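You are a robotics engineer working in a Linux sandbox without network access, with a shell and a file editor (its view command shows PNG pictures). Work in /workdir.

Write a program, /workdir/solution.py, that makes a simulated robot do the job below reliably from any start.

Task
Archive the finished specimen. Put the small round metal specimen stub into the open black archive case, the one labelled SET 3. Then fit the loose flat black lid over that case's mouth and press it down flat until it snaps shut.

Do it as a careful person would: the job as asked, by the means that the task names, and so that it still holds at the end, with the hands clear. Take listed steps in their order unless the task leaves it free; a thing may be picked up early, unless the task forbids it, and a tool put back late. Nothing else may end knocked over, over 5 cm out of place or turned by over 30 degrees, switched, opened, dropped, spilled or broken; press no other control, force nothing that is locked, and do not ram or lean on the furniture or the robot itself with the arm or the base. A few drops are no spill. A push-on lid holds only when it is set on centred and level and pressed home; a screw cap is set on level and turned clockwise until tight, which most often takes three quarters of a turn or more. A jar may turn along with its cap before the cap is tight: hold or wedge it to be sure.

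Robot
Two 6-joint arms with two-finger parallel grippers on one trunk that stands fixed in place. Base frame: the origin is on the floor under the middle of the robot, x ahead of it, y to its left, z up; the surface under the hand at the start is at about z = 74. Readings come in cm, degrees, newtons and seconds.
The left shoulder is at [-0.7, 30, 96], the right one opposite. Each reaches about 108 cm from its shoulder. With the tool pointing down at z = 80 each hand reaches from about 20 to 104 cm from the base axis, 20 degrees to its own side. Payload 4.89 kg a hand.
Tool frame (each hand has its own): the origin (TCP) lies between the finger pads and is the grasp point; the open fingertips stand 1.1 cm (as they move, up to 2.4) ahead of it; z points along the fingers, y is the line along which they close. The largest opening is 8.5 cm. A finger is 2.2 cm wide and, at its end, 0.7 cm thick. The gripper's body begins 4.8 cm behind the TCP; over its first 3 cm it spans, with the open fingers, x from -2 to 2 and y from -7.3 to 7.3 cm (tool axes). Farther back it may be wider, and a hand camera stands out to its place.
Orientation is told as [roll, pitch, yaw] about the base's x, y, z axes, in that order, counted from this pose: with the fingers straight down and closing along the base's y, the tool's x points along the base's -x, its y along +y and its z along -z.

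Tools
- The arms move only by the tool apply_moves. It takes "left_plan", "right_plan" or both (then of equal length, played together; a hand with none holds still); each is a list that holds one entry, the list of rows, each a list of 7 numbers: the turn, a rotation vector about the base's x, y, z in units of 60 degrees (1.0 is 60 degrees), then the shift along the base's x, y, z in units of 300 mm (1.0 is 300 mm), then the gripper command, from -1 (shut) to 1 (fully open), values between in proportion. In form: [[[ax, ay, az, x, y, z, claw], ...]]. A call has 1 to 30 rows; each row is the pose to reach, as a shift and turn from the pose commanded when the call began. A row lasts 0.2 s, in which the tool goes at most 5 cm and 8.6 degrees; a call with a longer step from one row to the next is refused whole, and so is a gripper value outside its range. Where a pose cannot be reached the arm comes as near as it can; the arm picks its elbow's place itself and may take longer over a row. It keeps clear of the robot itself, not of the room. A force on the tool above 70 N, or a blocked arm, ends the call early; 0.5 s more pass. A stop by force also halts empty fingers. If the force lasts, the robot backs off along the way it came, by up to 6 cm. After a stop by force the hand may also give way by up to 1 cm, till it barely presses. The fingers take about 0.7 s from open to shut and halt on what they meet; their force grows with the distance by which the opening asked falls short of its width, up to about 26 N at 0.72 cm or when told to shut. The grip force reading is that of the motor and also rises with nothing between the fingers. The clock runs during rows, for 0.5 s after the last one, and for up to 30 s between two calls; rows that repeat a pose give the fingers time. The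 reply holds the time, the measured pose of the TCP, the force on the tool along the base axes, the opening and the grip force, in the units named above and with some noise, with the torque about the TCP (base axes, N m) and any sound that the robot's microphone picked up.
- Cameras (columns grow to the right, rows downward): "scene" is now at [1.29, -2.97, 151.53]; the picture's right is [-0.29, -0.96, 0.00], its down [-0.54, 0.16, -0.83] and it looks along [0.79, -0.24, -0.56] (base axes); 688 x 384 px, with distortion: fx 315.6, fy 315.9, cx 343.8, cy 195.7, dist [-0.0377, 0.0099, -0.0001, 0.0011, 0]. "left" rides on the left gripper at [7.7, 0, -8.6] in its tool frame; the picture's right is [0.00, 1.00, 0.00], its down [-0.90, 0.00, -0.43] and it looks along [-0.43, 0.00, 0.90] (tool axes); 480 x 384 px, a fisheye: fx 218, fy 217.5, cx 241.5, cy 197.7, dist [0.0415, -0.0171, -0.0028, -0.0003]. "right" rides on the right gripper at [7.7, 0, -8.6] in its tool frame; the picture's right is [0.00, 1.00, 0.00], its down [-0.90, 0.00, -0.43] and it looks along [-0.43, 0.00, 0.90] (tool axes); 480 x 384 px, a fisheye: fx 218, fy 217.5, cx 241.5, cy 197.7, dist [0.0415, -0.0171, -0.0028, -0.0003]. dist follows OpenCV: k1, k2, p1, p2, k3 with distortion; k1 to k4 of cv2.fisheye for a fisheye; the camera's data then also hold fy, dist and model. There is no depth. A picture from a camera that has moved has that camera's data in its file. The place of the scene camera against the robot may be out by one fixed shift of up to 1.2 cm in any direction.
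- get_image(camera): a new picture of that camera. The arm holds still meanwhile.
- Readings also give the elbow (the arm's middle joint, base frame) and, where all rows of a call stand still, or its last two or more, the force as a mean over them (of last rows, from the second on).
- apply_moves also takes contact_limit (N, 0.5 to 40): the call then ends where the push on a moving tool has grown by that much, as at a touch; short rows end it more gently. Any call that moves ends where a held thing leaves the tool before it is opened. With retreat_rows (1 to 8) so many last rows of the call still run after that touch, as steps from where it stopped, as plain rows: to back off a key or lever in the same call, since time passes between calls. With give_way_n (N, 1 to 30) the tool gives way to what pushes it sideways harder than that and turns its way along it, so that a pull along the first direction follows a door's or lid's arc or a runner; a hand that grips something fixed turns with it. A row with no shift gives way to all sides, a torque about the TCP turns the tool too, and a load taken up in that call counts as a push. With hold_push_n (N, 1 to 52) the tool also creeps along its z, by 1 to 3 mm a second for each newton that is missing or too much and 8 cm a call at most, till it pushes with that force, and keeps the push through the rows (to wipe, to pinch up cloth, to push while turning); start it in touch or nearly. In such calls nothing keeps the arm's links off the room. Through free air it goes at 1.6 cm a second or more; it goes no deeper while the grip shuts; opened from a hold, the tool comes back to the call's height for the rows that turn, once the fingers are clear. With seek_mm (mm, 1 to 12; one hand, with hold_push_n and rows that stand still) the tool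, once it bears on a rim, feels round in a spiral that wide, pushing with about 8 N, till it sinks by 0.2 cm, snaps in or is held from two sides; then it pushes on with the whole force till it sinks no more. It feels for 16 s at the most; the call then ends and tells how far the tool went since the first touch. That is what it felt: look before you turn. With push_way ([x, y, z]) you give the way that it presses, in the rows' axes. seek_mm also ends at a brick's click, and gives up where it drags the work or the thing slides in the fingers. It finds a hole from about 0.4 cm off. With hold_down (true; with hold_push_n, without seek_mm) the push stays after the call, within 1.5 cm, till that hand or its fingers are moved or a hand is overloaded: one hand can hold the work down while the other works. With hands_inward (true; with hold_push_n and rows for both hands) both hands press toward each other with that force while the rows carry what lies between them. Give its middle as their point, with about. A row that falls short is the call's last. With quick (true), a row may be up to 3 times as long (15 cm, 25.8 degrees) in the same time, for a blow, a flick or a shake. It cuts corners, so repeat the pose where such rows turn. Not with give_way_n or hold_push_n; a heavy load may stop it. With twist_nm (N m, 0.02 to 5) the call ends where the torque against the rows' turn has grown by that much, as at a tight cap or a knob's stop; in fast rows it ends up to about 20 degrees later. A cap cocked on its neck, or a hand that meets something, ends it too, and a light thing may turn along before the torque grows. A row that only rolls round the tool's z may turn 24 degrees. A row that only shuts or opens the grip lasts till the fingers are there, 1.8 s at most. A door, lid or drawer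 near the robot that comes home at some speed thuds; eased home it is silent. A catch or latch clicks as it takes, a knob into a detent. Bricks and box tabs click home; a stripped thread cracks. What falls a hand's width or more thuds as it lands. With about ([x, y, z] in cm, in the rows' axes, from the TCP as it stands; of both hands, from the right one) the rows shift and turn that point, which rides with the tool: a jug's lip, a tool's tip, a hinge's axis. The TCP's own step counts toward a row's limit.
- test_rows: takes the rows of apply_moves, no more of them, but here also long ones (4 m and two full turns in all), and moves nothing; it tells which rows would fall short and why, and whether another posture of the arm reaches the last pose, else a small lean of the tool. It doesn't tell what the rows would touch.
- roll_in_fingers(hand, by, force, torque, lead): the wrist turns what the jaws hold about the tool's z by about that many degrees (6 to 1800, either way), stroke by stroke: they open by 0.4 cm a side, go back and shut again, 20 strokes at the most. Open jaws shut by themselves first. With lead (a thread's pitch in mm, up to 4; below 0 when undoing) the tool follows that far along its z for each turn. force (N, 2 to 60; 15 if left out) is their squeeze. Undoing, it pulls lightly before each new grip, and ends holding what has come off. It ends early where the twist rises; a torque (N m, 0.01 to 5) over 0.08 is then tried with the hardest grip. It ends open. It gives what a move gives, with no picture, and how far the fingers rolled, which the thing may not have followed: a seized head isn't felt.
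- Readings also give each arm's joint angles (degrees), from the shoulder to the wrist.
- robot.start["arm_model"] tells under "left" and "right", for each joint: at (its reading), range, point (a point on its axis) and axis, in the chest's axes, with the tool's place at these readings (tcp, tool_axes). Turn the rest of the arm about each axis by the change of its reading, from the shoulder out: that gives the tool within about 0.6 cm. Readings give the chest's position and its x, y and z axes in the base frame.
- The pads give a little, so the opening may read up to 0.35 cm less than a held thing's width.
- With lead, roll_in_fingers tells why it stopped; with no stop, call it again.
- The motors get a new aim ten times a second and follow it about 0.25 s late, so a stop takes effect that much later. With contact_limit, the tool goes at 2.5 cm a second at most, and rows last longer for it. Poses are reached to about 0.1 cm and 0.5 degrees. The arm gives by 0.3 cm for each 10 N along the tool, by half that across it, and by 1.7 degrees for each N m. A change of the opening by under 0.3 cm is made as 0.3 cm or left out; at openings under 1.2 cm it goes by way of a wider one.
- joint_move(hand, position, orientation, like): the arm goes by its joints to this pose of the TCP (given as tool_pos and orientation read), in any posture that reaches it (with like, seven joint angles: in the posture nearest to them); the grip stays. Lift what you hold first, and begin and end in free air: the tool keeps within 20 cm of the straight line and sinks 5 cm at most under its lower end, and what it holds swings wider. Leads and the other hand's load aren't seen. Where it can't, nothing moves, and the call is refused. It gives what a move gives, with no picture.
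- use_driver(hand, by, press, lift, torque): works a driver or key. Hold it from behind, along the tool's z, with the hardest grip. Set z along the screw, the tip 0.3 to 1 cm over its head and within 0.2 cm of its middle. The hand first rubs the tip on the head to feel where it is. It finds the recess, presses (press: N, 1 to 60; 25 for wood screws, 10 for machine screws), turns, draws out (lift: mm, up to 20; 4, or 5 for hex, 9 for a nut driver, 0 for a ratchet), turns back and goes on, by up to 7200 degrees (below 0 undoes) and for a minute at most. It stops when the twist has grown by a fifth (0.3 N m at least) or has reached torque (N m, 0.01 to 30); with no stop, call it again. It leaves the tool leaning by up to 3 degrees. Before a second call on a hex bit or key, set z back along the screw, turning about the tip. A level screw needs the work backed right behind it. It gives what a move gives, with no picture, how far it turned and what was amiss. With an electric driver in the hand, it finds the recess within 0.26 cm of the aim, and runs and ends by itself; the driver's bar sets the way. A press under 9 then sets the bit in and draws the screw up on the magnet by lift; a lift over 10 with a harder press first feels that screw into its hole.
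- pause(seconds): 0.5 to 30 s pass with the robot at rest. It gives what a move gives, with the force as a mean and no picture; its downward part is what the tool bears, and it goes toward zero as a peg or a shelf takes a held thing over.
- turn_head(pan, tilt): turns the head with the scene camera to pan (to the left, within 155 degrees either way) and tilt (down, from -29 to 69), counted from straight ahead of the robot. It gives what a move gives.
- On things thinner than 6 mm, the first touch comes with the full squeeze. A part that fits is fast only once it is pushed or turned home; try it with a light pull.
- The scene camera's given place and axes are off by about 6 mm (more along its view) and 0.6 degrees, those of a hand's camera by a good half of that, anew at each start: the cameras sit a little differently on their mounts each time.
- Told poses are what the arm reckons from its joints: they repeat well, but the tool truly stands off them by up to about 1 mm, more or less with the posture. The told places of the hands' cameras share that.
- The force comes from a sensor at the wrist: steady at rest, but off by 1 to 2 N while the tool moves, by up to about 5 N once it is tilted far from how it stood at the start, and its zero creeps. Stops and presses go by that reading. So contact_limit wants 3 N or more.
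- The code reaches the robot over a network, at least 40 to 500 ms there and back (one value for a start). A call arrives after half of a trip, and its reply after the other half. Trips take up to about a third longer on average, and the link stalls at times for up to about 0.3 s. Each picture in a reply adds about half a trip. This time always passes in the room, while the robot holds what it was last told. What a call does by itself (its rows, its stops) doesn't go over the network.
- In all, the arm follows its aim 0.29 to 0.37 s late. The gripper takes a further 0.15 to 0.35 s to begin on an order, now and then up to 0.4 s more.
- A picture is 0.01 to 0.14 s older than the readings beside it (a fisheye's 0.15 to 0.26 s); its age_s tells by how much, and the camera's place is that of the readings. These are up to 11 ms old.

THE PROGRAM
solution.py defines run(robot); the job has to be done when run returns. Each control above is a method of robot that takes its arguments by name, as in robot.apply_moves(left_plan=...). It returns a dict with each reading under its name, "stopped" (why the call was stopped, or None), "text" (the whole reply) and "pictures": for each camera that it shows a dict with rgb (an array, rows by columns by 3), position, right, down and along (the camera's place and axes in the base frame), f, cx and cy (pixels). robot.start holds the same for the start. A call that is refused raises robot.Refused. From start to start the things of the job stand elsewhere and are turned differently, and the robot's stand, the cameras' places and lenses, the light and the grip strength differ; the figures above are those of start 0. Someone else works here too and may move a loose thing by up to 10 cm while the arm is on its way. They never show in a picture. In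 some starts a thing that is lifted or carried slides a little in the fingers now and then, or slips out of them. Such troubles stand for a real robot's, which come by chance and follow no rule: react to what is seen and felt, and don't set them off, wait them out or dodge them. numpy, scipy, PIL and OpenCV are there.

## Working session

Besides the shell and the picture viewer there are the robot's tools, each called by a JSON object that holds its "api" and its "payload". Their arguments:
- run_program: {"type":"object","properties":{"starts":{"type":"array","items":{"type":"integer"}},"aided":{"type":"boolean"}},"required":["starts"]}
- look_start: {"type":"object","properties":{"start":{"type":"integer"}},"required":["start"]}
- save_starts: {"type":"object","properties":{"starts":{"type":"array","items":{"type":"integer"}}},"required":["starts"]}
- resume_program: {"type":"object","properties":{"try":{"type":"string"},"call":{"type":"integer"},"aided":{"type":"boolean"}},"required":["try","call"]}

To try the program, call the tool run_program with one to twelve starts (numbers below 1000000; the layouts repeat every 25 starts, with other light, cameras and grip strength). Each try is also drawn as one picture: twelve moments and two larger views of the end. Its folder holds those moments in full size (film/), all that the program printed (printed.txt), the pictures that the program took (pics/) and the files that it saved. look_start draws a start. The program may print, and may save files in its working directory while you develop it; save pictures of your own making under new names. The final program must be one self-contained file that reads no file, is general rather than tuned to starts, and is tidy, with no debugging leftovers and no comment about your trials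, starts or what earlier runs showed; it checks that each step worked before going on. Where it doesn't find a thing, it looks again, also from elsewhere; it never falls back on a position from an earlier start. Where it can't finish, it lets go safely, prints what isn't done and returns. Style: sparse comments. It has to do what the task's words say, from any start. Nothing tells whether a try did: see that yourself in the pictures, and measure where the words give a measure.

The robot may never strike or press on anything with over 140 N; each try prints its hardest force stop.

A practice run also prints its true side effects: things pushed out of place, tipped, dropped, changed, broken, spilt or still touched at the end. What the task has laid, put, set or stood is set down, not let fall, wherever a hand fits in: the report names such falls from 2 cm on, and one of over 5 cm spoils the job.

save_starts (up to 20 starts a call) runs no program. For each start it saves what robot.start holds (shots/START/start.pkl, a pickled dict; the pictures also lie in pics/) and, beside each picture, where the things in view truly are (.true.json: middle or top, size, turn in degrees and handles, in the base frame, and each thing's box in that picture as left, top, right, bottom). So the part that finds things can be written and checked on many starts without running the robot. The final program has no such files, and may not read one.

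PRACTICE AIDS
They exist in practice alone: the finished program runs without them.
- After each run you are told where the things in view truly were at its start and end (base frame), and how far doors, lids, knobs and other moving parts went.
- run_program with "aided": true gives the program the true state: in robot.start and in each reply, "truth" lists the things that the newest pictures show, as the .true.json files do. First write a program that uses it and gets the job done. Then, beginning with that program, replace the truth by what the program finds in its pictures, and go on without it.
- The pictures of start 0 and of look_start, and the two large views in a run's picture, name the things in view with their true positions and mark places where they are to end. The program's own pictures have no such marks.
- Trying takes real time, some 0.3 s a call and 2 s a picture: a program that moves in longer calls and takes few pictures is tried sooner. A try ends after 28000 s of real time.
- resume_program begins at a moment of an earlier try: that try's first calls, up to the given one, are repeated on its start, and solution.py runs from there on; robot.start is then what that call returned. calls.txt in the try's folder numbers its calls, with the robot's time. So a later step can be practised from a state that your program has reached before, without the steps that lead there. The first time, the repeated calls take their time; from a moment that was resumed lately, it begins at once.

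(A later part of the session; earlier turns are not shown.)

```bash
cd /workdir/dev; cat p1_vision.py
```

```text
"""Put the specimen stub into the open archive case, then fit its lid and snap it shut.

Lengths are in cm and angles in degrees, in the base frame. A "spot" is (x, y, yaw) and
a "pose" is (x, y, z, roll, pitch, yaw), as the robot reads it out.
"""
import cv2
import numpy as np
from scipy.ndimage import gaussian_filter1d, map_coordinates
from scipy.optimize import least_squares
from scipy.spatial.transform import Rotation

TABLE = 74.0
LENGTH, WIDTH, HEIGHT, WALL = 17.0, 7.2, 18.4, 0.3
RIM = TABLE + HEIGHT
LID_THICK, STAND_HEIGHT = 0.6, 3.5
STUB_RADIUS, STUB_HEIGHT = 1.25, 1.8
BENCH_DEPTH, BENCH_SPAN = 45.0, 110.0

OPEN = 8.5
UP = np.array([0.0, 0.0, 1.0])
FINGERS_DOWN = np.diag([-1.0, 1.0, -1.0])


def turn(vector):
    return Rotation.from_rotvec(vector, degrees=True).as_matrix()


def wrap(angle, period=360.0):
    return (angle + period / 2) % period - period / 2


def place(spots, points):
    """Points given in the frame of a spot (or of many), in the base frame."""
    spots, points = np.asarray(spots, float)[..., None, :], np.asarray(points, float)
    c, s = np.cos(np.radians(spots[..., 2])), np.sin(np.radians(spots[..., 2]))
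    x = spots[..., 0] + c * points[:, 0] - s * points[:, 1]
    y = spots[..., 1] + s * points[:, 0] + c * points[:, 1]
    return np.stack([x, y, np.broadcast_to(points[:, 2], x.shape)], -1)


def at(spot, x, y, z):
    return place(spot, [[x, y, z]])[0]


def local(spot, points):
    return (np.asarray(points) - [spot[0], spot[1], 0.0]) @ turn(UP * spot[2])


def lattice(*axes):
    return np.stack(np.meshgrid(*axes, indexing="ij"), -1).reshape(-1, len(axes))


def around(middle, reach, step):
    return middle + np.arange(-reach, reach + step / 2, step)


def tip_reach(width):
    """How far the fingertips stand ahead of the TCP at this opening."""
    return float(np.interp(width, [2.4, 3.5, 5.0, 6.5, 7.2, OPEN], [2.42, 2.35, 2.16, 1.81, 1.62, 1.14]))


def pose_at(point, yaw=0.0, pitch=0.0, roll=0.0):
    return np.array([*point, roll, pitch, yaw], float)


def spot_of(pose):
    return pose[[0, 1, 5]]


def attitude(pose):
    return Rotation.from_euler("xyz", np.asarray(pose)[..., 3:], degrees=True).as_matrix()


def tool_axes(pose):
    return attitude(pose) @ FINGERS_DOWN


def shifted(pose, shift):
    return np.concatenate([pose[:3] + shift, pose[3:]])


def backed(pose, distance):
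    return shifted(pose, -distance * tool_axes(pose)[:, 2])


class View:
    """A picture with its camera. Places outside it or behind the hand read as NaN."""

    def __init__(self, picture, tool=None, width=OPEN):
        self.lens, self.tool, self.width = picture, tool, width
        self.grey = picture["rgb"].astype(np.float32).mean(2)
        self.bright = np.percentile(self.grey, 75)
        self.lid_in_hand = False
        self.correct(np.zeros(6))

    def correct(self, error):
        """Apply a mounting error: a shift and a turn, both in the camera's own axes."""
        axes = np.column_stack([self.lens[key] for key in ("right", "down", "along")])
        self.eye = self.lens["position"] + axes @ error[:3]
        self.axes = axes @ turn(error[3:])

    def pixels(self, points):
        x, y, z = np.moveaxis((points - self.eye) @ self.axes, -1, 0)
        lens, k = self.lens, self.lens["dist"]
        r = np.hypot(x, y) + 1e-9
        angle = np.arctan2(r, z)
        if lens["model"] == "fisheye":
            scale = angle * np.polyval([k[3], k[2], k[1], k[0], 1], angle ** 2) / r
        else:
            r2 = np.tan(np.minimum(angle, 1.1)) ** 2
            scale = np.polyval([k[4], k[1], k[0], 1], r2) * np.sqrt(r2) / r
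        return lens["f"] * x * scale + lens["cx"], lens["fy"] * y * scale + lens["cy"], angle

    def hidden(self, points):
        if self.tool is None:
            return False
        axes = tool_axes(self.tool)
        eye = (self.eye - self.tool[:3]) @ axes
        dx, dy, dz = np.moveaxis((points - self.eye) @ axes, -1, 0)
        half, tip = self.width / 2, tip_reach(self.width)
        hidden = -dx > 1.35 * dz
        for x in (-1.4, 0.0, 1.4):
            t = (x - eye[0]) / np.minimum(dx, -1e-6)
            y, z = np.abs(eye[1] + t * dy), eye[2] + t * dz
            hidden |= (z < tip + 0.6) & (y > half - 0.5) & (y < half + 1.7)
            hidden |= (z < tip - 2.2) & (y > half - 0.5 + 0.9 * np.minimum(z - tip + 3.0, 0)) & (y < 9.0)
        if self.lid_in_hand:
            t = (tip - 0.5 - eye[2]) / np.maximum(dz, 1e-6)
            hidden |= (eye[0] + t * dx < LENGTH / 2 + 1.5) & (np.abs(eye[1] + t * dy) < WIDTH / 2 + 0.5)
        return hidden

    def sample(self, points, image=None):
        u, v, angle = self.pixels(points)
        values = map_coordinates(self.grey if image is None else image, [v, u], order=1, cval=np.nan)
        return np.where((angle > 1.04) | self.hidden(points), np.nan, values)

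    def shade(self):
        """Logarithmic brightness, so that differences do not depend on the exposure."""
        return np.log(cv2.GaussianBlur(self.grey, (0, 0), 0.7) + 0.06 * self.bright)


def contrast(views, pairs, spots, scale=0.4):
    """For each spot, how well the first point of every pair looks lighter than the second."""
    pairs, total = np.asarray(pairs, float), np.zeros(len(spots))
    for view in views:
        shade = view.shade()
        for i in range(0, len(spots), 2000):
            light, dark = (view.sample(place(spots[i:i + 2000], pairs[:, k]), shade) for k in (0, 1))
            total[i:i + 2000] += np.nan_to_num(np.tanh((light - dark) / scale)).mean(1)
    return total / len(views)


def best_spot(views, pairs, spots, scale=0.4):
    scores = contrast(views, pairs, spots, scale)
    return spots[scores.argmax()], scores.max()


def outline(inset, z, spacing=2.0):
    """Points round a case-sized rectangle, moved inward by inset, and the outward normals there."""
    a, b = LENGTH / 2, WIDTH / 2
    long, short = (np.linspace(1 - h, h - 1, int(round(2 * h / spacing))) for h in (a, b))
    rows = [(x, s * (b - inset), z, 0, s, 0) for s in (-1, 1) for x in long]
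    rows += [(s * (a - inset), y, z, s, 0, 0) for s in (-1, 1) for y in short]
    return np.hsplit(np.array(rows, float), 2)


def bench_pairs(gap):
    """Light and dark points either side of the bench's edges and of the two shut cases."""
    top = RIM + LID_THICK
    pairs = [((gap, y, TABLE), (0, y, TABLE - gap)) for y in np.arange(3, 75, 6)]
    pairs += [((BENCH_DEPTH - gap, y, TABLE), (BENCH_DEPTH + gap, y, TABLE)) for y in np.arange(45, 90, 5)]
    pairs += [((x, gap, TABLE), (x, -gap, TABLE)) for x in np.arange(2, 44, 4)]
    pairs += [((x, 29.6 + gap, top), (x, 29.6 - gap, top)) for x in np.arange(24, 40, 3)]
    pairs += [((22.5, 14.2 - gap, z), (22.5, 14.2 + gap, z)) for z in (76, 79, 82)]
    pairs += [((22.5, 29.6 + gap, z), (22.5, 29.6 - gap, z)) for z in (76, 79, 82, 85, 92)]
    for y in (16.0, 17.8, 19.6, 24.2, 26.0, 27.8):
        pairs += [((39.5 + gap, y, top), (39.5 - gap, y, top)), ((22.5, y, 89.3), (22.5, y, 86.2)),
                  ((22.5, y, 89.3), (22.5, y, 92.0))]
    return pairs


def find_bench(views, near=None):
    """The spot of the bench's front right corner and how clearly it is seen."""
    if near is None:
        near, _ = best_spot(views, bench_pairs(1.3), lattice(around(50, 24, 1.5), around(-30, 30, 1.5), around(0, 9, 3)))
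    fine = lattice(around(near[0], 2.4, 0.3), around(near[1], 2.4, 0.3), around(near[2], 2.5, 0.5))
    return best_spot(views, bench_pairs(0.6), fine)


def border_pairs(z, inside, outside):
    inner, normal = outline(inside, z)
    return np.stack([inner + normal * (inside + outside), inner], 1)


def bench_spots(bench, xs, ys, yaws):
    grid = lattice(xs, ys, yaws)
    return np.column_stack([place(bench, grid)[:, :2], grid[:, 2] + bench[2]])


def off_shut_cases(bench, spots):
    x, y, _ = local(bench, spots).T
    return spots[(x < 19) | (y < 11.5) | (y > 43)]


def sharpen(views, pairs, spot):
    return best_spot(views, pairs, lattice(around(spot[0], 1.5, 0.25), around(spot[1], 1.5, 0.25), around(spot[2], 9, 1.5)))[0]


def find_case(views, bench):
    """The spot of a case-sized mouth that is nearly black, and darker than what lies round it."""
    spots = off_shut_cases(bench, bench_spots(bench, np.arange(0, BENCH_DEPTH), np.arange(-2, 32), np.arange(-90, 90, 7.5)))
    inside = place(spots, lattice([-6, -2, 2, 6], [-1.5, 1.5], [RIM]))
    scores = contrast(views, border_pairs(RIM, WALL + 0.7, 0.7), spots, 0.6)
    for view in views:
        darker = np.log(0.26 * view.bright) - view.sample(inside, view.shade())
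        scores += 0.5 * np.nan_to_num(np.tanh(darker / 0.4)).mean(1) / len(views)
    return spots[scores.argmax()]


def trace(view, face, open_top):
    """Rays, in the camera's axes, to the edge of a lid's top face or the inner edge of a case's rim."""
    points, normals = outline(WALL * open_top, 0, 1.3)
    offsets, along = around(0, 0.64, 0.04), np.linspace(-0.55, 0.55, 9)
    strips = (points[:, None, None] + normals[:, None, None] * offsets[:, None, None]
              + np.cross(UP, normals)[:, None, None] * along[:, None])
    profiles = view.sample(face[:3] + strips @ attitude(face).T).mean(2)
    seen = np.isfinite(profiles).all(1)
    points, normals, profiles = points[seen], normals[seen], profiles[seen]
    if open_top and seen.any():
        # Capping at the rim's own brightness hides the stronger outer edge.
        profiles = np.minimum(profiles, np.median(profiles[:, np.searchsorted(offsets, WALL / 2)]))
    slope = gaussian_filter1d(profiles, 1.3, axis=1, order=1, mode="nearest")
    slope = slope if open_top else np.abs(slope)
    peaks = slope.max(1, keepdims=True)
    weights = np.maximum(slope - 0.6 * peaks, 1e-9) * (np.abs(offsets - offsets[slope.argmax(1), None]) < 0.17)
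    found = points + normals * (weights @ offsets / weights.sum(1))[:, None]
    rays = (face[:3] + found @ attitude(face).T - view.eye) @ view.axes
    clear = peaks[:, 0] > 0.006 * view.bright
    return rays[clear], points[clear], normals[clear], seen.sum()


def edge_errors(view, face, rays, points, normals):
    eye, rays = (view.eye - face[:3]) @ attitude(face), rays @ view.axes.T @ attitude(face)
    return ((eye - rays * eye[2] / rays[:, 2:] - points) * normals).sum(1)


def fit_face(views, face, leeway, open_top, calibrate=False):
    """Fit a rim or lid top to its edges. Gives its pose, or None, and the camera's error if asked for."""
    guess, leeway = face.copy(), np.maximum(leeway, 1e-4)
    scale = np.concatenate([leeway, [0.3] * 3 + [0.35] * 3 if calibrate else []])
    unknown = np.zeros(len(scale))

    def errors(unknown):
        values = unknown * scale
        for view in views if calibrate else []:
            view.correct(values[6:])
        return [edge_errors(view, guess + values[:6], *edges[:3]) for view, edges in zip(views, traces)]

    for _ in range(4):
        traces = [trace(view, face, open_top) for view in views]
        unknown = least_squares(lambda u: np.concatenate(errors(u) + [0.02 * u]), unknown, loss="cauchy", f_scale=0.06).x
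        face = guess + unknown[:6] * leeway
    good = np.abs(np.concatenate(errors(unknown))) < 0.13
    sides = np.abs(np.concatenate([edges[2] for edges in traces])[good]).sum(0)
    sound = good.sum() >= 0.6 * sum(edges[3] for edges in traces) and sides[0] >= 3 and sides[1] >= 8
    return (face if sound else None), (unknown * scale)[6:]


def measure_case(view, bench):
    spot = sharpen([view], border_pairs(RIM, WALL + 0.2, -WALL / 2), find_case([view], bench))
    return fit_face([view], pose_at((*spot[:2], RIM), spot[2]), (1, 1, 0, 0, 0, 5), True)[0]


def find_lid(views, spots, heights):
    """The pose of the best lid-sized dark top among these spots and heights, and its score."""
    found = [(*best_spot(views, border_pairs(z, 0.8, 0.8), spots, 0.6), z) for z in heights]
    spot, score, z = max(found, key=lambda item: item[1])
    return pose_at((*spot[:2], z), spot[2]), score


def ring_pairs(z):
    """The stub's top bears a black ring, darker than everything just outside it."""
    ways = [(np.cos(a), np.sin(a)) for a in np.radians(np.arange(0, 360, 22.5))]
    return [((1.45 * x, 1.45 * y, z), (0.92 * x, 0.92 * y, z)) for x, y in ways]


def stub_near(view, point, reach):
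    """The middle of the upright stub within reach of a point, and its score."""
    pairs = ring_pairs(point[2] + STUB_HEIGHT / 2)
    spot, score = best_spot([view], pairs, lattice(around(point[0], reach, 0.2), around(point[1], reach, 0.2), [0]))
    spots = lattice(around(spot[0], 0.4, 0.05), around(spot[1], 0.4, 0.05), [0])
    scores = contrast([view], pairs, spots, 1.5)
    weights = np.maximum(scores - 0.9 * scores.max(), 1e-9)
    return np.array([*(weights @ spots[:, :2] / weights.sum()), point[2]]), score
```

```bash
cd /workdir/dev; cat p2_model.py; cat spy.py mk.sh
```

```text
# Fixtures, measured from the bench's front right corner: (low corner, high corner, rounding).
FIXTURES = {
    "binder": ((12.5, 33.0, TABLE), (37.5, 40.0, TABLE + 29), 0),
    "shut cases": ((22.5, 14.2, TABLE), (39.5, 29.6, RIM + LID_THICK), 0),
    "duct": ((47.0, -50, 84), (60, 200, 98), 0),
    "wall": ((50.0, -200, 0), (60, 200, 250), 0),
    "coater": ((-14, -50, 60), (36, -12.5, 92), 0),
    "chamber": ((18.8, -27.5, 92), (18.8, -27.5, 116.3), 12),
    "chamber handle": ((4.5, -32, 113), (23, -23, 120), 0),
    "post": ((21, -18, 92), (25.5, -14, 110.3), 0),
    "cable": ((27.3, -14, 93), (29, -6.2, 113), 0.5),
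    "cable arch": ((28, -25, 113), (29, -9, 117.5), 0.5),
}

SIDE = {"left": 1.0, "right": -1.0}
SHOULDER = np.array([6.0, 42.0, 96.0])
UPPER_ARM, FOREARM, WRIST_ACROSS, WRIST_AHEAD, WRIST_BACK = 42.5, 39.2, 12.7, 10.0, 24.2


def hand_spheres(width):
    """The gripper, its camera and the last link as rows of (x, y, z, radius) in the tool frame."""
    half, tip = width / 2, tip_reach(width)
    finger = [(x, half + 0.35, tip - z, 0.4) for x in (-0.7, 0.7) for z in (0.4, 1.5, 2.6)]
    finger += [(0, half + 1.0, tip - 4.2, 1.4), (0, 4.5 + 0.21 * half, -5.3, 1.9), (0, 4.5 + 0.21 * half, -7.0, 1.9)]
    rows = finger + [(x, -y, z, r) for x, y, z, r in finger]
    rows += [(8.3, 0, -9.8, 2.4), (5.5, 0, -11.5, 1.6)] + [(0, 0, z, 4.0) for z in (-11.5, -15, -19, -23, -26)]
    return np.array(rows)


def arm_spheres(hand, poses, carried):
    """Centres and radii of spheres that cover the arm at each pose, and the reach it has to spare."""
    axes, tcp = tool_axes(poses), poses[:, :3]
    shoulder = SHOULDER * [1, SIDE[hand], 1]
    last = tcp - WRIST_BACK * axes[:, :, 2]
    dx, dy = (last - shoulder)[:, :2].T
    heading = np.arctan2(dy, dx) + SIDE[hand] * np.arcsin(np.minimum(13.3 / np.hypot(dx, dy), 1))
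    ahead = np.column_stack([np.cos(heading), np.sin(heading), 0 * heading])
    left = np.cross(UP, ahead)
    link = np.cross(axes[:, :, 2], left)
    middle = last - WRIST_AHEAD * link / np.linalg.norm(link, axis=1, keepdims=True)
    first = middle + WRIST_ACROSS * SIDE[hand] * left
    out, rise = ((first - shoulder) * ahead).sum(1), first[:, 2] - shoulder[2]
    span = np.hypot(out, rise)
    lift = np.arctan2(rise, out) + np.arccos(np.minimum((UPPER_ARM ** 2 + span ** 2 - FOREARM ** 2) / (2 * UPPER_ARM * span), 1))
    elbow = shoulder + UPPER_ARM * (np.cos(lift)[:, None] * ahead + np.sin(lift)[:, None] * UP)
    links = [a + t * (b - a) for a, b, ts in ((last, middle, (0.4, 0.8)), (middle, first, (-0.15, 0.15, 0.5, 0.85, 1.16)),
                                             (first, elbow, np.arange(0.1, 0.8, 0.1))) for t in ts]
    centres = np.concatenate([tcp[:, None] + carried[:, :3] @ axes.transpose(0, 2, 1), np.stack(links, 1)], 1)
    return centres, np.concatenate([carried[:, 3], np.full(len(links), 4.1)]), UPPER_ARM + FOREARM - span


def box_distance(points, box):
    spot, low, high, rounding = box
    points = local(spot, points)
    beyond = np.maximum(np.maximum(np.subtract(low, points), points - high), 0)
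    return np.hypot(np.maximum(np.hypot(beyond[..., 0], beyond[..., 1]) - rounding, 0), beyond[..., 2])


def clearance(hand, poses, carried, boxes):
    """The least gap between the arm and the boxes at each pose; negative where it is out of reach."""
    centres, radii, spare = arm_spheres(hand, np.atleast_2d(poses), carried)
    gaps = np.min([(box_distance(centres, box) - radii).min(1) for box in boxes], 0)
    return np.where(spare > 0.8, gaps, -5.0)


def slab(spot, low, high):
    return spot, (-LENGTH / 2, -WIDTH / 2, low), (LENGTH / 2, WIDTH / 2, high), 0


def between(start, end, count):
    return start + np.linspace(0, 1, count + 1)[1:, None] * (end - start)


def stride(start, end):
    return np.linalg.norm(end[:3] - start[:3]) + 0.15 * np.abs(end[3:] - start[3:]).sum()


def route(hand, start, goal, carried, boxes, bench):
    """Corner poses of a short way to the goal that keeps clear of the boxes, or None."""
    level = max(start[2], goal[2])
    ways = [[goal]]
    for z in [level] + [z for z in (82, 90, 99, 104, 110, 116, 122) if z > level]:
        up, down = shifted(start, UP * (z - start[2])), shifted(goal, UP * (z - goal[2]))
        ways += [[up, down, goal], [up, np.concatenate([down[:3], up[3:]]), down, goal]]
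    for point in place(bench, lattice(np.arange(3, 40, 6), np.arange(4, 72, 6), [level])):
        ways += [[np.concatenate([point, angles]), goal] for angles in (start[3:], goal[3:])]
    lengths = [sum(map(stride, [start] + way, way)) + 2 * len(way) for way in ways]
    ends = clearance(hand, np.array([start, goal]), carried, boxes)
    best, lowest = None, np.inf
    for i in np.argsort(lengths):
        if lengths[i] >= lowest:
            break
        legs = [between(a, b, int(stride(a, b)) + 1) for a, b in zip([start] + ways[i], ways[i])]
        gaps = clearance(hand, np.concatenate(legs), carried, boxes)
        cost = lengths[i] + (np.maximum(3.0 - gaps, 0) ** 2).sum()
        if gaps.min() > min(1.0, ends.min() - 0.2) and cost < lowest:
            best, lowest = ways[i], cost
    return best


import pickle as _pickle, time as _time, traceback as _tb
np.set_printoptions(precision=2, suppress=True, linewidth=200)
_LOG = []
def log(*a):
    _LOG.append(' '.join(str(np.round(x, 2)) if isinstance(x, (float, np.floating, np.ndarray)) else str(x) for x in a))
class _Spy:
    def __init__(s, r): s._r = r; s.start = r.start; s.Refused = r.Refused; s.rec = [('start', {}, r.start)]; s.n = 0
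    def __getattr__(s, name):
        def f(**kw):
            g = getattr(s._r, name)(**kw); s.n += 1
            s.rec.append((name, kw, g))
            if name == 'get_image': _LOG.append(f'   #{s.n} image {kw["camera"]}')
            else:
                h = 'left' if 'left_plan' in kw else 'right'
                _LOG.append(f'   #{s.n} t{g["time_s"]} {name if name != "apply_moves" else ""} {h[0]} {g[h+"_tool_pos"]} {g[h+"_orientation"]} w{g[h+"_width"]} g{g[h+"_gripper_force"]} F{g[h+"_contact_force"]} {[k for k in kw if "plan" not in k] or ""} {(g["stopped"] or "")[:110]} {g.get("heard") or ""}')
            return g
        return f
_run = run
def run(robot):
    s = _Spy(robot)
    try:
        _run(s)
    except Exception:
        _LOG.append(_tb.format_exc()); raise
    finally:
        open('log.txt', 'w').write('\n'.join(_LOG) + '\n'); _pickle.dump(s.rec, open('rec.pkl', 'wb'))
cd /workdir/dev; cat p1_vision.py p2_model.py p3_job.py spy.py > ../solution.py; python3 -m py_compile ../solution.py
```

```bash
cd /workdir/dev; cat p3_job.py
```

```text
STUB_OPENING = 5.2
STUB_LEVEL = TABLE + STUB_HEIGHT / 2
LID_LEVELS = (TABLE + STAND_HEIGHT + LID_THICK, TABLE + LID_THICK)
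LID_BITE = 0.48
GRIP_WIDTHS = {"stub": (1.5, 2.9), "lid": (6.75, 7.5)}
PARKING = {"left": (12, 72, 114), "right": (12, 6, 116)}


class Mishap(Exception):
    """A step failed; the caller may look again and retry."""


class Arms:
    """Moves the hands round the known obstacles and takes their pictures."""

    def __init__(self, robot):
        self.robot, self.state = robot, robot.start
        self.opening = {hand: OPEN for hand in SIDE}
        self.load = {hand: None for hand in SIDE}
        self.mount = {hand: np.zeros(6) for hand in SIDE}
        self.bench = self.case = self.lid = None

    def pose(self, hand):
        return np.array([*self.state[hand + "_tool_pos"], *self.state[hand + "_orientation"]])

    def width(self, hand):
        return self.state[hand + "_width"]

    def view(self, camera, picture):
        if camera == "scene":
            return View(picture)
        view = View(picture, self.pose(camera), self.width(camera))
        view.correct(self.mount[camera])
        return view

    def look(self, camera):
        return self.view(camera, self.robot.get_image(camera=camera)["pictures"][camera])

    def boxes(self, *without):
        boxes = {name: (self.bench, *box) for name, box in FIXTURES.items()}
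        if self.case is not None:
            boxes["case"] = slab(spot_of(self.case), TABLE, RIM + LID_THICK)
        if self.lid is not None:
            boxes["lid"] = slab(spot_of(self.lid), TABLE, self.lid[2])
        return [box for name, box in boxes.items() if name not in without]

    def shape(self, hand):
        width = self.width(hand)
        load = {None: np.zeros((0, 4)), "stub": [(0, 0, tip_reach(width) - 0.4, 1.6)],
                "lid": lattice(np.linspace(-8.1, 8.1, 7), [-3.2, 3.2], [tip_reach(width)], [0.5])}
        return np.vstack([hand_spheres(width), load[self.load[hand]]])

    def choose(self, hand, poses, costs=0.0, shape=None, without=(), need=0.8):
        """The pose with the best balance of clearance and cost, or None if none is clear."""
        poses = np.array(poses)
        gaps = clearance(hand, poses, self.shape(hand) if shape is None else shape, self.boxes(*without))
        merit = np.where(gaps > need, np.minimum(gaps, 3.0) - costs, -np.inf)
        return poses[merit.argmax()] if np.isfinite(merit.max()) else None

    def play(self, hand, poses, **options):
        start = self.pose(hand)
        turns = Rotation.from_matrix(attitude(poses) @ attitude(start).T).as_rotvec(degrees=True)
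        claw = np.full(len(poses), 2 * self.opening[hand] / OPEN - 1)
        rows = np.column_stack([turns / 60, (poses[:, :3] - start[:3]) / 30, claw])
        self.state = self.robot.apply_moves(**{hand + "_plan": [rows.tolist()]}, **options)
        load = self.load[hand]
        if load and self.state["stopped"] and "contact_limit" not in options:
            self.state = self.robot.pause(seconds=1.0)
        if load and not GRIP_WIDTHS[load][0] < self.width(hand) < GRIP_WIDTHS[load][1]:
            self.load[hand] = None
            raise Mishap(f"the {load} slipped out of the {hand} hand")

    def move(self, hand, goal):
        start = self.pose(hand)
        step = 3.0 if self.load[hand] else 4.4
        count = int(1.6 * max(np.linalg.norm(goal[:3] - start[:3]) / step, np.abs(goal[3:] - start[3:]).sum() / 7.5)) + 2
        ease = (1 - np.cos(np.linspace(0, np.pi, count + 1)[1:, None])) / 2
        for poses in np.array_split(start + ease * (goal - start), (count + 29) // 30):
            self.play(hand, poses)
            if stride(self.pose(hand), poses[-1]) > 0.8:
                raise Mishap(f"the {hand} arm did not get where it was sent")

    def travel(self, hand, goal):
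        if goal is None:
            raise Mishap(f"no clear pose for the {hand} hand")
        way = route(hand, self.pose(hand), goal, self.shape(hand), self.boxes(), self.bench)
        if way is None:
            raise Mishap(f"no clear way for the {hand} hand")
        for corner in way:
            if stride(self.pose(hand), corner) > 0.3:
                self.move(hand, corner)

    def settle(self, hand, goal, tolerance=0.06):
        for _ in range(4):
            self.move(hand, goal)
            if np.linalg.norm(self.pose(hand)[:2] - goal[:2]) < tolerance:
                break

    def feel(self, hand, goal, step=0.25):
        """Go slowly to the goal and tell whether a touch ended the move first."""
        start = self.pose(hand)
        self.play(hand, between(start, goal, min(30, int(stride(start, goal) / step) + 1)), contact_limit=3.5)
        return bool(self.state["stopped"])

    def fingers(self, hand, opening):
        self.opening[hand], self.load[hand] = opening, None
        self.play(hand, np.array([self.pose(hand)] * 2))

    def grasp(self, hand, thing):
        self.fingers(hand, 0.0)
        low, high = GRIP_WIDTHS[thing]
        if not low < self.width(hand) < high:
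            raise Mishap(f"the {hand} hand missed the {thing}")
        self.load[hand] = thing

    def hover(self, hand, point, yaw=None):
        """Bring the hand to a viewpoint, or as near to it as the arm and the room allow."""
        offsets = lattice([0, -4, -8, -14], [0, -4, 4], [0, 3, 7])
        poses = [pose_at(point + offset, self.bench[2] if yaw is None else yaw) for offset in offsets]
        self.travel(hand, self.choose(hand, poses, 0.2 * np.abs(offsets).sum(1)))
        return self.look(hand)

    def park(self, hand):
        self.travel(hand, pose_at(at(self.bench, *PARKING[hand]), self.bench[2]))


class Job(Arms):
    def survey(self):
        views = [self.view(camera, picture) for camera, picture in self.robot.start["pictures"].items()]
        self.bench, score = find_bench(views)
        if score < 0.15:
            raise Mishap("the bench was not found")
        for hand in SIDE:
            self.move(hand, shifted(self.pose(hand), UP * max(120 - self.pose(hand)[2], 0)))
        left = self.hover("left", at(self.bench, 26, 58, 113))
        right = [self.hover("right", at(self.bench, x, y, 116)) for x, y in ((12, 22), (22, 7))]
        self.bench, score = find_bench([left] + right, self.bench)
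        spot = find_case(right + views[:1], self.bench)
        self.case = pose_at((*spot[:2], RIM), spot[2])
        self.lid, lid_score = find_lid(right, self.lid_spots(), LID_LEVELS)
        log("bench", self.bench, score, "case", self.case, "lid", self.lid, lid_score)
        self.calibrate(right[1])
        return left

    def lid_spots(self):
        return off_shut_cases(self.bench, bench_spots(self.bench, np.arange(0, BENCH_DEPTH), np.arange(0, 40), np.arange(-90, 90, 7.5)))

    def look_into_case(self):
        """Measure the case from straight above its mouth."""
        for height in (10, 10, 14, 7):
            yaw = wrap(self.case[5], 180)
            view = self.hover("right", at((*self.case[:2], yaw), 3, 0, RIM + height), yaw)
            case = measure_case(view, self.bench)
            log("into", case)
            if case is None:
                spot = find_case([view, self.hover("right", at(self.bench, 20, 10, 116))], self.bench)
                self.case = pose_at((*spot[:2], RIM), spot[2])
                continue
            steady, self.case = np.linalg.norm(case[:2] - self.case[:2]) < 1.5, case
            if steady:
                return view
        raise Mishap("the open case was not found")

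    def calibrate(self, far):
        """Find the right camera's mounting error from views of the rim with the wrist turned."""
        views = [self.look_into_case()]
        for side in (-90, 90):
            poses = [pose_at(at((*self.case[:2], self.case[5] + side), 5, 0, RIM + z), wrap(self.case[5] + side)) for z in (9, 13, 18)]
            pose = self.choose("right", poses, np.arange(3) * 0.3, need=2.0)
            if pose is not None and abs(pose[5]) < 135:
                self.travel("right", pose)
                views.append(self.look("right"))
        faces = [measure_case(view, self.bench) for view in views]
        log("faces", *faces)
        case, error = fit_face(views + [far], self.case, (1, 1, 0, 0, 0, 5), True, calibrate=True)
        log("calibrated", case, error)
        if case is not None:
            self.case, self.mount["right"] = case, error

    def spot_stub(self, view):
        spots = bench_spots(self.bench, np.arange(1, BENCH_DEPTH, 0.4), np.arange(1, BENCH_SPAN, 0.4), [0])
        free = np.min([box_distance(np.column_stack([spots[:, :2], np.full(len(spots), STUB_LEVEL)]), box) for box in self.boxes()], 0)
        spot, score = best_spot([view], ring_pairs(TABLE + STUB_HEIGHT), spots[free > 1.0])
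        log("spot stub", spot, score)
        return np.array([*spot[:2], STUB_LEVEL]) if score > 0.4 else None

    def stub_grasp(self, hand, stub):
        poses, costs = [], []
        for yaw, pitch in lattice(np.arange(-120, 121, 15), [0, -10, 10, -20, 20, -30] if hand == "left" else [0, -10, -20]):
            bite = (STUB_HEIGHT / 2 - 0.3 - 1.1 * abs(np.sin(np.radians(pitch)))) / np.cos(np.radians(pitch))
            poses.append(backed(pose_at(stub, yaw, pitch), tip_reach(2 * STUB_RADIUS) - bite))
            costs.append(0.03 * abs(pitch) + 0.003 * abs(yaw))
        return self.choose(hand, poses, np.array(costs), hand_spheres(STUB_OPENING), need=0.8 if hand == "left" else 1.5)

    def pick_stub(self, hand, stub):
        self.fingers(hand, STUB_OPENING)
        for _ in range(4):
            grasp = self.stub_grasp(hand, stub)
            self.travel(hand, None if grasp is None else backed(grasp, 6))
            seen, score = stub_near(self.look(hand), stub, 11)
            log("stub near", seen, score)
            if score < 0.6:
                raise Mishap("the stub is not where it was seen")
            shift, stub = seen - stub, seen
            if np.linalg.norm(shift) < 0.8:
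                break
        grasp = shifted(grasp, shift)
        self.move(hand, backed(grasp, 3.2))
        if self.feel(hand, grasp, 0.4):
            raise Mishap("a finger met something beside the stub")
        self.grasp(hand, "stub")
        self.move(hand, shifted(grasp, 2 * UP))
        return grasp[:3] - stub

    def relay_stub(self, offset):
        """Set the stub down in front of the binder, where the right hand reaches it."""
        held = self.pose("left")
        offset = attitude(held).T @ offset
        options = lattice([6.0], [42.0, 45.0, 39.0], [0, -30, -60, -90, 30])
        poses = [pose_at(at(self.bench, x, y, STUB_LEVEL), yaw, held[4]) for x, y, yaw in options]
        poses = [shifted(pose, attitude(pose) @ offset) for pose in poses]
        goal = self.choose("left", poses, 0.003 * np.abs(options[:, 2] - held[5]) + 0.1 * np.abs(options[:, 1] - 42))
        self.travel("left", None if goal is None else shifted(goal, 2 * UP))
        if not self.feel("left", shifted(goal, -0.6 * UP), 0.15):
            raise Mishap("the stub did not touch the bench")
        self.fingers("left", 4.5)
        self.move("left", backed(self.pose("left"), 6))
        return goal[:3] - attitude(goal) @ offset

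    def insertion(self):
        """The deepest clear pose in the case, with the fingers closing along its length."""
        options = lattice([-90, 90], [0, -5, 5], [0, -4, 4, -8, 8], [0, 1.5, 3])
        poses = [backed(pose_at((*self.case[:2], RIM - 1.4 + rise + 0.05 * (abs(pitch) + abs(roll))), wrap(self.case[5] + side), pitch, roll), -6)
                 for side, pitch, roll, rise in options]
        yaws = np.abs(np.array(poses)[:, 5])
        costs = 0.08 * np.abs(options[:, 1:3]).sum(1) + 0.6 * options[:, 3] + 0.002 * yaws + 9 * (yaws > 135)
        return self.choose("right", poses, costs, without=["case"], need=0.5)

    def insert_stub(self):
        for _ in range(4):
            goal = self.insertion()
            self.travel("right", None if goal is None else backed(goal, RIM + 7.5 - goal[2]))
            case = measure_case(self.look("right"), self.bench)
            log("before insertion", case, goal)
            if case is None:
                self.look_into_case()
                continue
            steady, self.case = np.linalg.norm(case[:2] - self.case[:2]) < 0.5, case
            if steady:
                break
        else:
            raise Mishap("the case could not be measured from above")
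        goal = self.insertion()
        above = backed(goal, RIM + 5 - goal[2])
        self.move("right", above)
        self.feel("right", goal, 0.5)
        if self.pose("right")[2] > RIM - 1:
            self.move("right", above)
            raise Mishap("the hand met the rim")
        self.fingers("right", 3.6)
        self.move("right", above)

    def store_stub(self, view):
        stub = self.spot_stub(view)
        if self.stub_grasp("right", stub) is None:
            self.park("right")
            stub = self.relay_stub(self.pick_stub("left", stub))
        self.park("left")
        self.pick_stub("right", stub)
        self.insert_stub()
        self.look_into_case()

    def measure_lid(self, view, lid):
        spots = lattice(around(lid[0], 11, 1), around(lid[1], 11, 1), np.arange(-90, 90, 6))
        lid, _ = find_lid([view], off_shut_cases(self.bench, spots), LID_LEVELS)
        spot = sharpen([view], border_pairs(lid[2], 0.25, 0.25), spot_of(lid))
        return fit_face([view], pose_at((*spot[:2], lid[2]), spot[2]), (1, 1, 1, 0, 0, 5), False)[0]

    def pick_lid(self):
        self.fingers("right", OPEN)
        for _ in range(4):
            yaw = wrap(self.lid[5], 180)
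            lid = self.measure_lid(self.hover("right", at((*self.lid[:2], yaw), 1.5, 0, self.lid[2] + 7), yaw), self.lid)
            log("lid", lid)
            if lid is None:
                raise Mishap("the lid is not where it was seen")
            steady, self.lid = np.linalg.norm(lid[:2] - self.lid[:2]) < 1.0, lid
            if steady:
                break
        top = min(LID_LEVELS, key=lambda z: abs(z - lid[2]))
        grasp = pose_at((*lid[:2], top - LID_BITE + tip_reach(WIDTH)), wrap(lid[5], 180))
        self.settle("right", shifted(grasp, 1.0 * UP), 0.15)
        if self.feel("right", grasp):
            raise Mishap("a finger met something beside the lid")
        self.grasp("right", "lid")
        self.move("right", shifted(grasp, 3 * UP))

    def lid_in_hand(self, view):
        """Where the held lid's top face is, in the axes of the hand's pose."""
        hand = view.tool
        guess = shifted(hand, attitude(hand) @ (UP * (LID_BITE - tip_reach(WIDTH))))
        face, _ = fit_face([view], guess, (1, 0.3, 0.3, 0.5, 3, 1), False)
        if face is None:
            return None
        angles = Rotation.from_matrix(attitude(hand).T @ attitude(face)).as_euler("xyz", degrees=True)
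        return np.concatenate([(face[:3] - hand[:3]) @ attitude(hand), angles])

    def fit_lid(self):
        log("in hand", self.lid_in_hand(self.look("right")))
        yaw = wrap(self.case[5], 180)
        options = lattice([1, -3], [10, -10, 12, -12], [6, 9, 13])
        poses = [pose_at(at((*self.case[:2], yaw), x, y, RIM + z), yaw) for x, y, z in options]
        self.travel("right", self.choose("right", poses, 0.02 * np.arange(len(poses))))
        view = self.look("right")
        held = self.lid_in_hand(view)
        view.lid_in_hand = True
        case = measure_case(view, self.bench)
        log("side", case, "in hand", held)
        if case is not None:
            self.case = case
        goal = pose_at((*self.case[:2], RIM + LID_THICK), wrap(self.case[5], 180) - held[5])
        goal = shifted(goal, -attitude(goal) @ held[:3])
        self.travel("right", shifted(goal, 3.5 * UP))
        log("in hand", self.lid_in_hand(self.look("right")))
        self.settle("right", shifted(goal, 0.8 * UP))
        self.feel("right", shifted(goal, -0.5 * UP), 0.1)
        log("seat", self.pose("right") - goal)
        for force in (25, 38):
            self.play("right", np.array([self.pose("right")] * 6), hold_push_n=force)
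            if "snap" in self.state["text"]:
                print("snapped")
                break
        self.fingers("right", WIDTH + 0.4)
        self.move("right", shifted(self.pose("right"), 6 * UP))


def run(robot):
    job = Job(robot)
    job.store_stub(job.survey())
    job.pick_lid()
    job.fit_lid()
    job.park("right")
```

View /workdir/runs/013_start0/film.png

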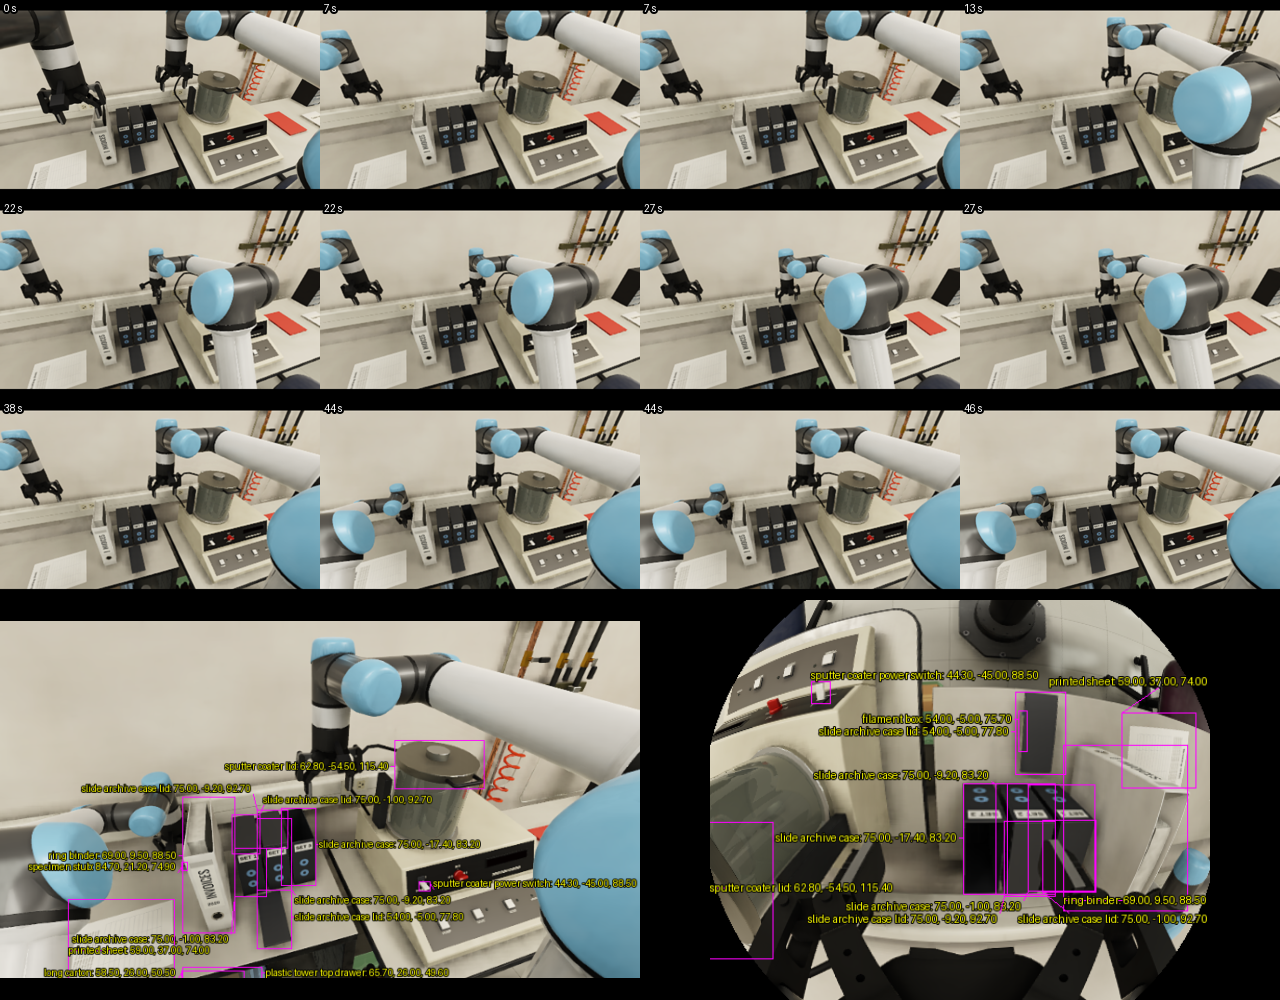

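```bash
cd /workdir; ls runs/013_start0 runs/013_start0/*/; cat dev/cam.py; cat dev/room.py dev/room2.py dev/t2.py
```

```text
runs/013_start0:
calls.txt
film
film.png
log.txt
pics
printed.txt
rec.pkl
solution.py

runs/013_start0/film/:
00_0s.png
01_7s.png
02_7s.png
03_13s.png
04_22s.png
05_22s.png
06_27s.png
07_27s.png
08_38s.png
09_44s.png
10_44s.png
11_46s.png

runs/013_start0/pics/:
000_left.json
000_left.png
000_right.json
000_right.png
000_scene.json
000_scene.png
005_left.json
005_left.png
007_right.json
007_right.png
010_right.json
010_right.png
012_right.json
012_right.png
015_right.json
015_right.png
019_right.json
019_right.png
025_left.json
025_left.png
import numpy as np, cv2, pickle, json
def project(pic, P):
    d = np.asarray(P, float) - pic['position']
    x, y, z = d @ pic['right'], d @ pic['down'], d @ pic['along']
    k = pic['dist']
    if pic['model'] == 'fisheye':
        r = np.hypot(x, y) + 1e-9
        t = np.arctan2(r, z); t2 = t*t
        s = t*(1+t2*(k[0]+t2*(k[1]+t2*(k[2]+t2*k[3]))))/r
        u, v = x*s, y*s
    else:
        x, y = x/z, y/z; r2 = x*x+y*y
        s = 1+r2*(k[0]+r2*(k[1]+r2*k[4]))
        u = x*s+2*k[2]*x*y+k[3]*(r2+2*x*x); v = y*s+k[2]*(r2+2*y*y)+2*k[3]*x*y
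    return np.stack([pic['f']*u+pic['cx'], pic['fy']*v+pic['cy']], -1)
def ray(pic, uv):
    uv=np.asarray(uv,float).reshape(-1,1,2)
    K=np.array([[pic['f'],0,pic['cx']],[0,pic['fy'],pic['cy']],[0,0,1]])
    if pic['model']=='fisheye': n=cv2.fisheye.undistortPoints(uv,K,np.array(pic['dist'],float))
    else: n=cv2.undistortPoints(uv,K,np.array(pic['dist'],float))
    n=n.reshape(-1,2)
    d=n[:,:1]*pic['right']+n[:,1:]*pic['down']+pic['along']
    return d/np.linalg.norm(d,axis=1,keepdims=True)
def tri(obs):
    A=np.zeros((3,3));b=np.zeros(3)
    for pic,uv in obs:
        d=ray(pic,uv)[0];M=np.eye(3)-np.outer(d,d);A+=M;b+=M@pic['position']
    return np.linalg.solve(A,b)
def ortho(pic,z,x0,x1,y0,y1,s=6,grid=True):
    xs=np.arange(x1,x0,-1/s); ys=np.arange(y1,y0,-1/s)
    X,Y=np.meshgrid(xs,ys,indexing='ij')
    uv=project(pic,np.stack([X,Y,np.full_like(X,z)],-1)).astype(np.float32)
    im=cv2.remap(pic['rgb'],uv[...,0],uv[...,1],cv2.INTER_CUBIC)
    if grid:
        for x in range(int(np.ceil(x0/10))*10,int(x1),10):
            r=min(int((x1-x)*s),len(im)-1); im[r,::4]=(255,0,0); cv2.putText(im,str(x),(0,r),0,.4,(255,0,0))
        for y in range(int(np.ceil(y0/10))*10,int(y1),10):
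            c=min(int((y1-y)*s),im.shape[1]-1); im[::4,c]=(255,0,0); cv2.putText(im,str(y),(c,10),0,.4,(255,0,0))
    return im
def start(s): return pickle.load(open(f'/workdir/shots/{s}/start.pkl','rb'))
def loadpic(path):
    j=json.load(open(path.replace('.png','.json')))
    for k in ('position','right','down','along','dist'): j[k]=np.array(j[k],float)
    j['rgb']=cv2.imread(path)[...,::-1].copy(); return j
def save(n,im): cv2.imwrite('/workdir/pics/'+n,np.ascontiguousarray(im[...,::-1]))
def truth(s):
    T=json.load(open(f'/workdir/shots/{s}/pics/000_scene.true.json'))['things']
    g=lambda n:[t for t in T if t['name']==n][0]
    c=g('sputter coater lid')['centre']; corner=np.array([c[0]-18.8,c[1]+27.5])
    return dict(corner=corner,case=np.array(g('slide archive case')['centre'][:2]+[(g('slide archive case')['yaw']+180)%180-90]),stub=np.array(g('specimen stub')['centre']),lid=np.array([*(corner+[10,22]),0]))
from cam import *
from scipy.ndimage import gaussian_filter1d as G
L=lambda r,t,c: pickle.load(open(f'../runs/{r}/{t}.pkl','rb'))['pictures'][c]
for t in ('a1','a2','a3','a4'):
    p=L('005_start4',t,'left'); g=p['rgb'].mean(2)[:,232:252].mean(1); d=G(g,1,order=1)
    print(t,p['position'])
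    for r in range(200,318):
        if abs(d[r])>1.0 and abs(d[r])>=abs(d[r-1]) and abs(d[r])>abs(d[r+1]):
            v=ray(p,[241.5,r])[0]; print('   row',r,round(d[r],1),' x at z=74,80,85,90,95:',[round(float(p['position'][0]+v[0]/v[2]*(z-p['position'][2])),1) for z in (74,80,85,90,95)])
def box(im,p,lo,hi,col):
    import itertools
    c=np.array(list(itertools.product(*zip(lo,hi))),float)
    for i in range(8):
        for j in range(i):
            if bin(i^j).count('1')==1:
                cv2.polylines(im,[np.round(project(p,np.linspace(c[i],c[j],20))*2+.5).astype(np.int32)],False,col,1)
def circ(im,p,c,r,col):
    a=np.linspace(0,6.3,50); cv2.polylines(im,[np.round(project(p,np.stack([c[0]+r*np.cos(a),c[1]+r*np.sin(a),a*0+c[2]],1))*2+.5).astype(np.int32)],False,col,1)
ims=[]
for p in (L('005_start4','b1','right'),start(4)['pictures']['right'],start(4)['pictures']['scene']):
    im=cv2.resize((255*(p['rgb']/255.)**.7).astype(np.uint8),None,fx=2,fy=2)
    box(im,p,(44,-27,72),(89,60,74),(255,0,0)); box(im,p,(56.5,6,74),(81.5,13,103),(0,255,0)); box(im,p,(66.5,-12.8,74),(83.5,2.6,93),(0,255,0))
    box(im,p,(44,-70,74),(80,-39.5,92),(255,0,255)); circ(im,p,(62.8,-54.5,115.4),11,(0,0,255)); circ(im,p,(62.8,-54.5,94),10,(0,0,255))
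    ims.append(im)
save('o.png',np.vstack([np.hstack([ims[0][:,:700],ims[1][:,:676]]),ims[2][100:]]))
from cam import *
L=lambda r,t,c: pickle.load(open(f'../runs/{r}/{t}.pkl','rb'))['pictures'][c]
b1=L('005_start4','b1','right'); r0=start(4)['pictures']['right']; sc=start(4)['pictures']['scene']
h=lambda x,y:[x/2-.25,y/2-.25]
print('post top',tri([(b1,h(60,545)),(r0,h(1035-700,585)),(sc,h(848,992-768+100))]))
print('post base',tri([(b1,h(188,412)),(r0,h(1063-700,462)),(sc,h(835,1088-768+100))]))
print('cable base',tri([(b1,h(218,465)),(r0,h(1083-700,505)),(sc,h(815,1065-768+100))]))
print('cable bend',tri([(r0,h(1146-700,600)),(sc,h(779,1012-768+100))]))
print('top front corner',tri([(b1,h(183,172)),(r0,h(1078-700,278)),(sc,h(885,1182-768+100))]))
ims=[]
for s,c in ((19,'scene'),(21,'scene')):
    p=start(s)['pictures'][c]; ims.append(p['rgb'])
a=cv2.resize(ims[0][20:220,330:530],None,fx=3.4,fy=3.4,interpolation=cv2.INTER_CUBIC); b=cv2.resize(ims[1][50:250,470:670],None,fx=3.4,fy=3.4,interpolation=cv2.INTER_CUBIC)
save('o.png',np.hstack([a,b]))
exec(open('p1_vision.py').read()); exec(open('p2_model.py').read())
from cam import truth
np.set_printoptions(precision=1,suppress=True)
for s in range(25):
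    T=truth(s); bench=np.array([*T['corner'],0]); case=T['case']
    fx=[(bench,*b) for b in FIXTURES.values()]; lid=slab(T['lid'],TABLE,78.1); cs=slab(case,TABLE,RIM)
    P=np.array([pose_at([*T['stub'][:2],76.8],y,p) for y in range(-120,121,15) for p in (0,-10,10,-20,20,-30)])
    o=[]
    for h in ('left','right'):
        c=clearance(h,P,hand_spheres(5),fx+[lid,cs]); k=np.argmax(np.minimum(c,3)-.03*abs(P[:,4])-.003*abs(P[:,5])); o.append((round(c[k],1),P[k,4:]))
    rel=[clearance(h,pose_at(at(bench,6,42,76.8)),hand_spheres(5),fx+[lid,cs])[0] for h in ('left','right')]
    P=np.array([pose_at([*case[:2],85.3],wrap(case[2]+y),p,r) for y in (-90,90) for p in (0,-4,4) for r in (0,-4,4)])
    c=clearance('right',P,hand_spheres(3.5),fx); k=np.argmax(np.minimum(c,2.5)-.1*abs(P[:,3:5]).sum(1)-.003*abs(P[:,5]))
    pl=clearance('right',pose_at([*case[:2],94.1],case[2]),hand_spheres(7.7),fx)[0]; pl2=clearance('right',pose_at([*case[:2],94.1],case[2]),hand_spheres(7.7),fx[2:])[0]
    pk=clearance('right',pose_at([*T['lid'][:2],79.2],0),hand_spheres(8.5),fx+[cs])[0]
    print(s,'L',*o[0],'R',o[1][0],'relay',np.array(rel),'ins',c[[0,9]],round(c[k],1),P[k,3:],'lid',round(pk,1),'place',round(pl,1),round(pl2,1))
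```

```bash
cd /workdir/dev; python3 -c "
import pickle,cv2,numpy as np
r=pickle.load(open('../runs/013_start0/rec.pkl','rb'))
for i in (3,17,18,20):
    g=r[i][2]; print(i,g['left_joint angles'],g['left_elbow'],g['left_contact_force'],g['left_wrist_torque'],g['stopped'])
print(r[18][2]['text'])
print(np.round(np.array(r[18][1]['left_plan'][0])[-1]*[60,60,60,30,30,30,1],2), len(r[18][1]['left_plan'][0]))
print(np.round(np.array(r[20][1]['left_plan'][0])*[60,60,60,30,30,30,1],2))
a=cv2.imread('../runs/013_start0/film/11_46s.png'); print(a.shape)
b=cv2.imread('../runs/013_start0/pics/025_left.png')
a=cv2.resize(a[120:330,40:330],None,fx=3,fy=3,interpolation=cv2.INTER_CUBIC)
b=cv2.resize(b,(788,630))
cv2.imwrite('../pics/o.png',np.hstack([a,b]))
"
```

```text
3 [-1.9, 19.7, 0.0, 68.6, 88.0, 89.8, -1.5] [20.29, 41.79, 135.99] [-0.7, 0.7, 0.3] [-0.13, -0.07, 0.0] None
17 [-1.9, 19.6, 0.0, 68.6, 88.0, 89.9, -1.5] [20.29, 41.79, 135.99] [0.2, 0.4, 0.0] [-0.1, 0.03, 0.0] None
18 [5.6, 51.9, 0.0, 61.4, 115.2, 90.1, 5.6] [39.21, 38.0, 122.31] [-9.2, 2.5, 4.5] [-0.33, -1.04, -0.04] None
20 [5.7, 53.0, 0.0, 61.9, 116.7, 90.5, 5.8] [39.69, 37.89, 121.6] [-4.3, 2.4, -1.9] [-0.24, -0.34, 0.05] stopped in row 3 (left hand): the force on the tool passed its limit at 70 N (the readings are from after the stop); the commanded pose is now the measured one
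time_s: 43.8
left_tool_pos: [84.51, 20.81, 82.93]
left_orientation: [-0.1, -2.0, 0.0]
left_contact_force: [-9.2, 2.5, 4.5]
left_wrist_torque: [-0.33, -1.04, -0.04]
left_width: 5.24
left_gripper_force: 0.0
left_joint angles: [5.6, 51.9, 0.0, 61.4, 115.2, 90.1, 5.6]
left_elbow: [39.21, 38.0, 122.31]
right_tool_pos: [55.94, -21.32, 116.04]
right_orientation: [0.1, -0.1, 0.0]
right_contact_force: [-0.1, 0.2, -0.3]
right_wrist_torque: [0.0, -0.01, -0.03]
right_width: 8.52
right_gripper_force: 0.1
right_joint angles: [8.1, 4.4, 0.0, 83.0, 87.4, 89.9, 8.0]
right_elbow: [9.09, -40.91, 138.41]
left joints allow a turn about the tool's z of: [180.0, -170.0]
chest position: [-0.04, -0.02, 96.01]
chest axes: [[1.0, 0.0, 0.0005], [0.0, 1.0, 0.0], [-0.0005, 0.0, 1.0]]
head pan, tilt: [-16.7, 34.0]
[  0.1   -0.2   -0.4   14.82  -9.75 -30.3    0.22] 14
[[ 0.02  0.5   0.    0.02  0.05 -0.75  0.22]
 [ 0.07  1.5   0.    0.07  0.16 -2.26  0.22]
 [ 0.1   2.    0.    0.09  0.22 -3.02  0.22]]
(400, 640, 3)
```

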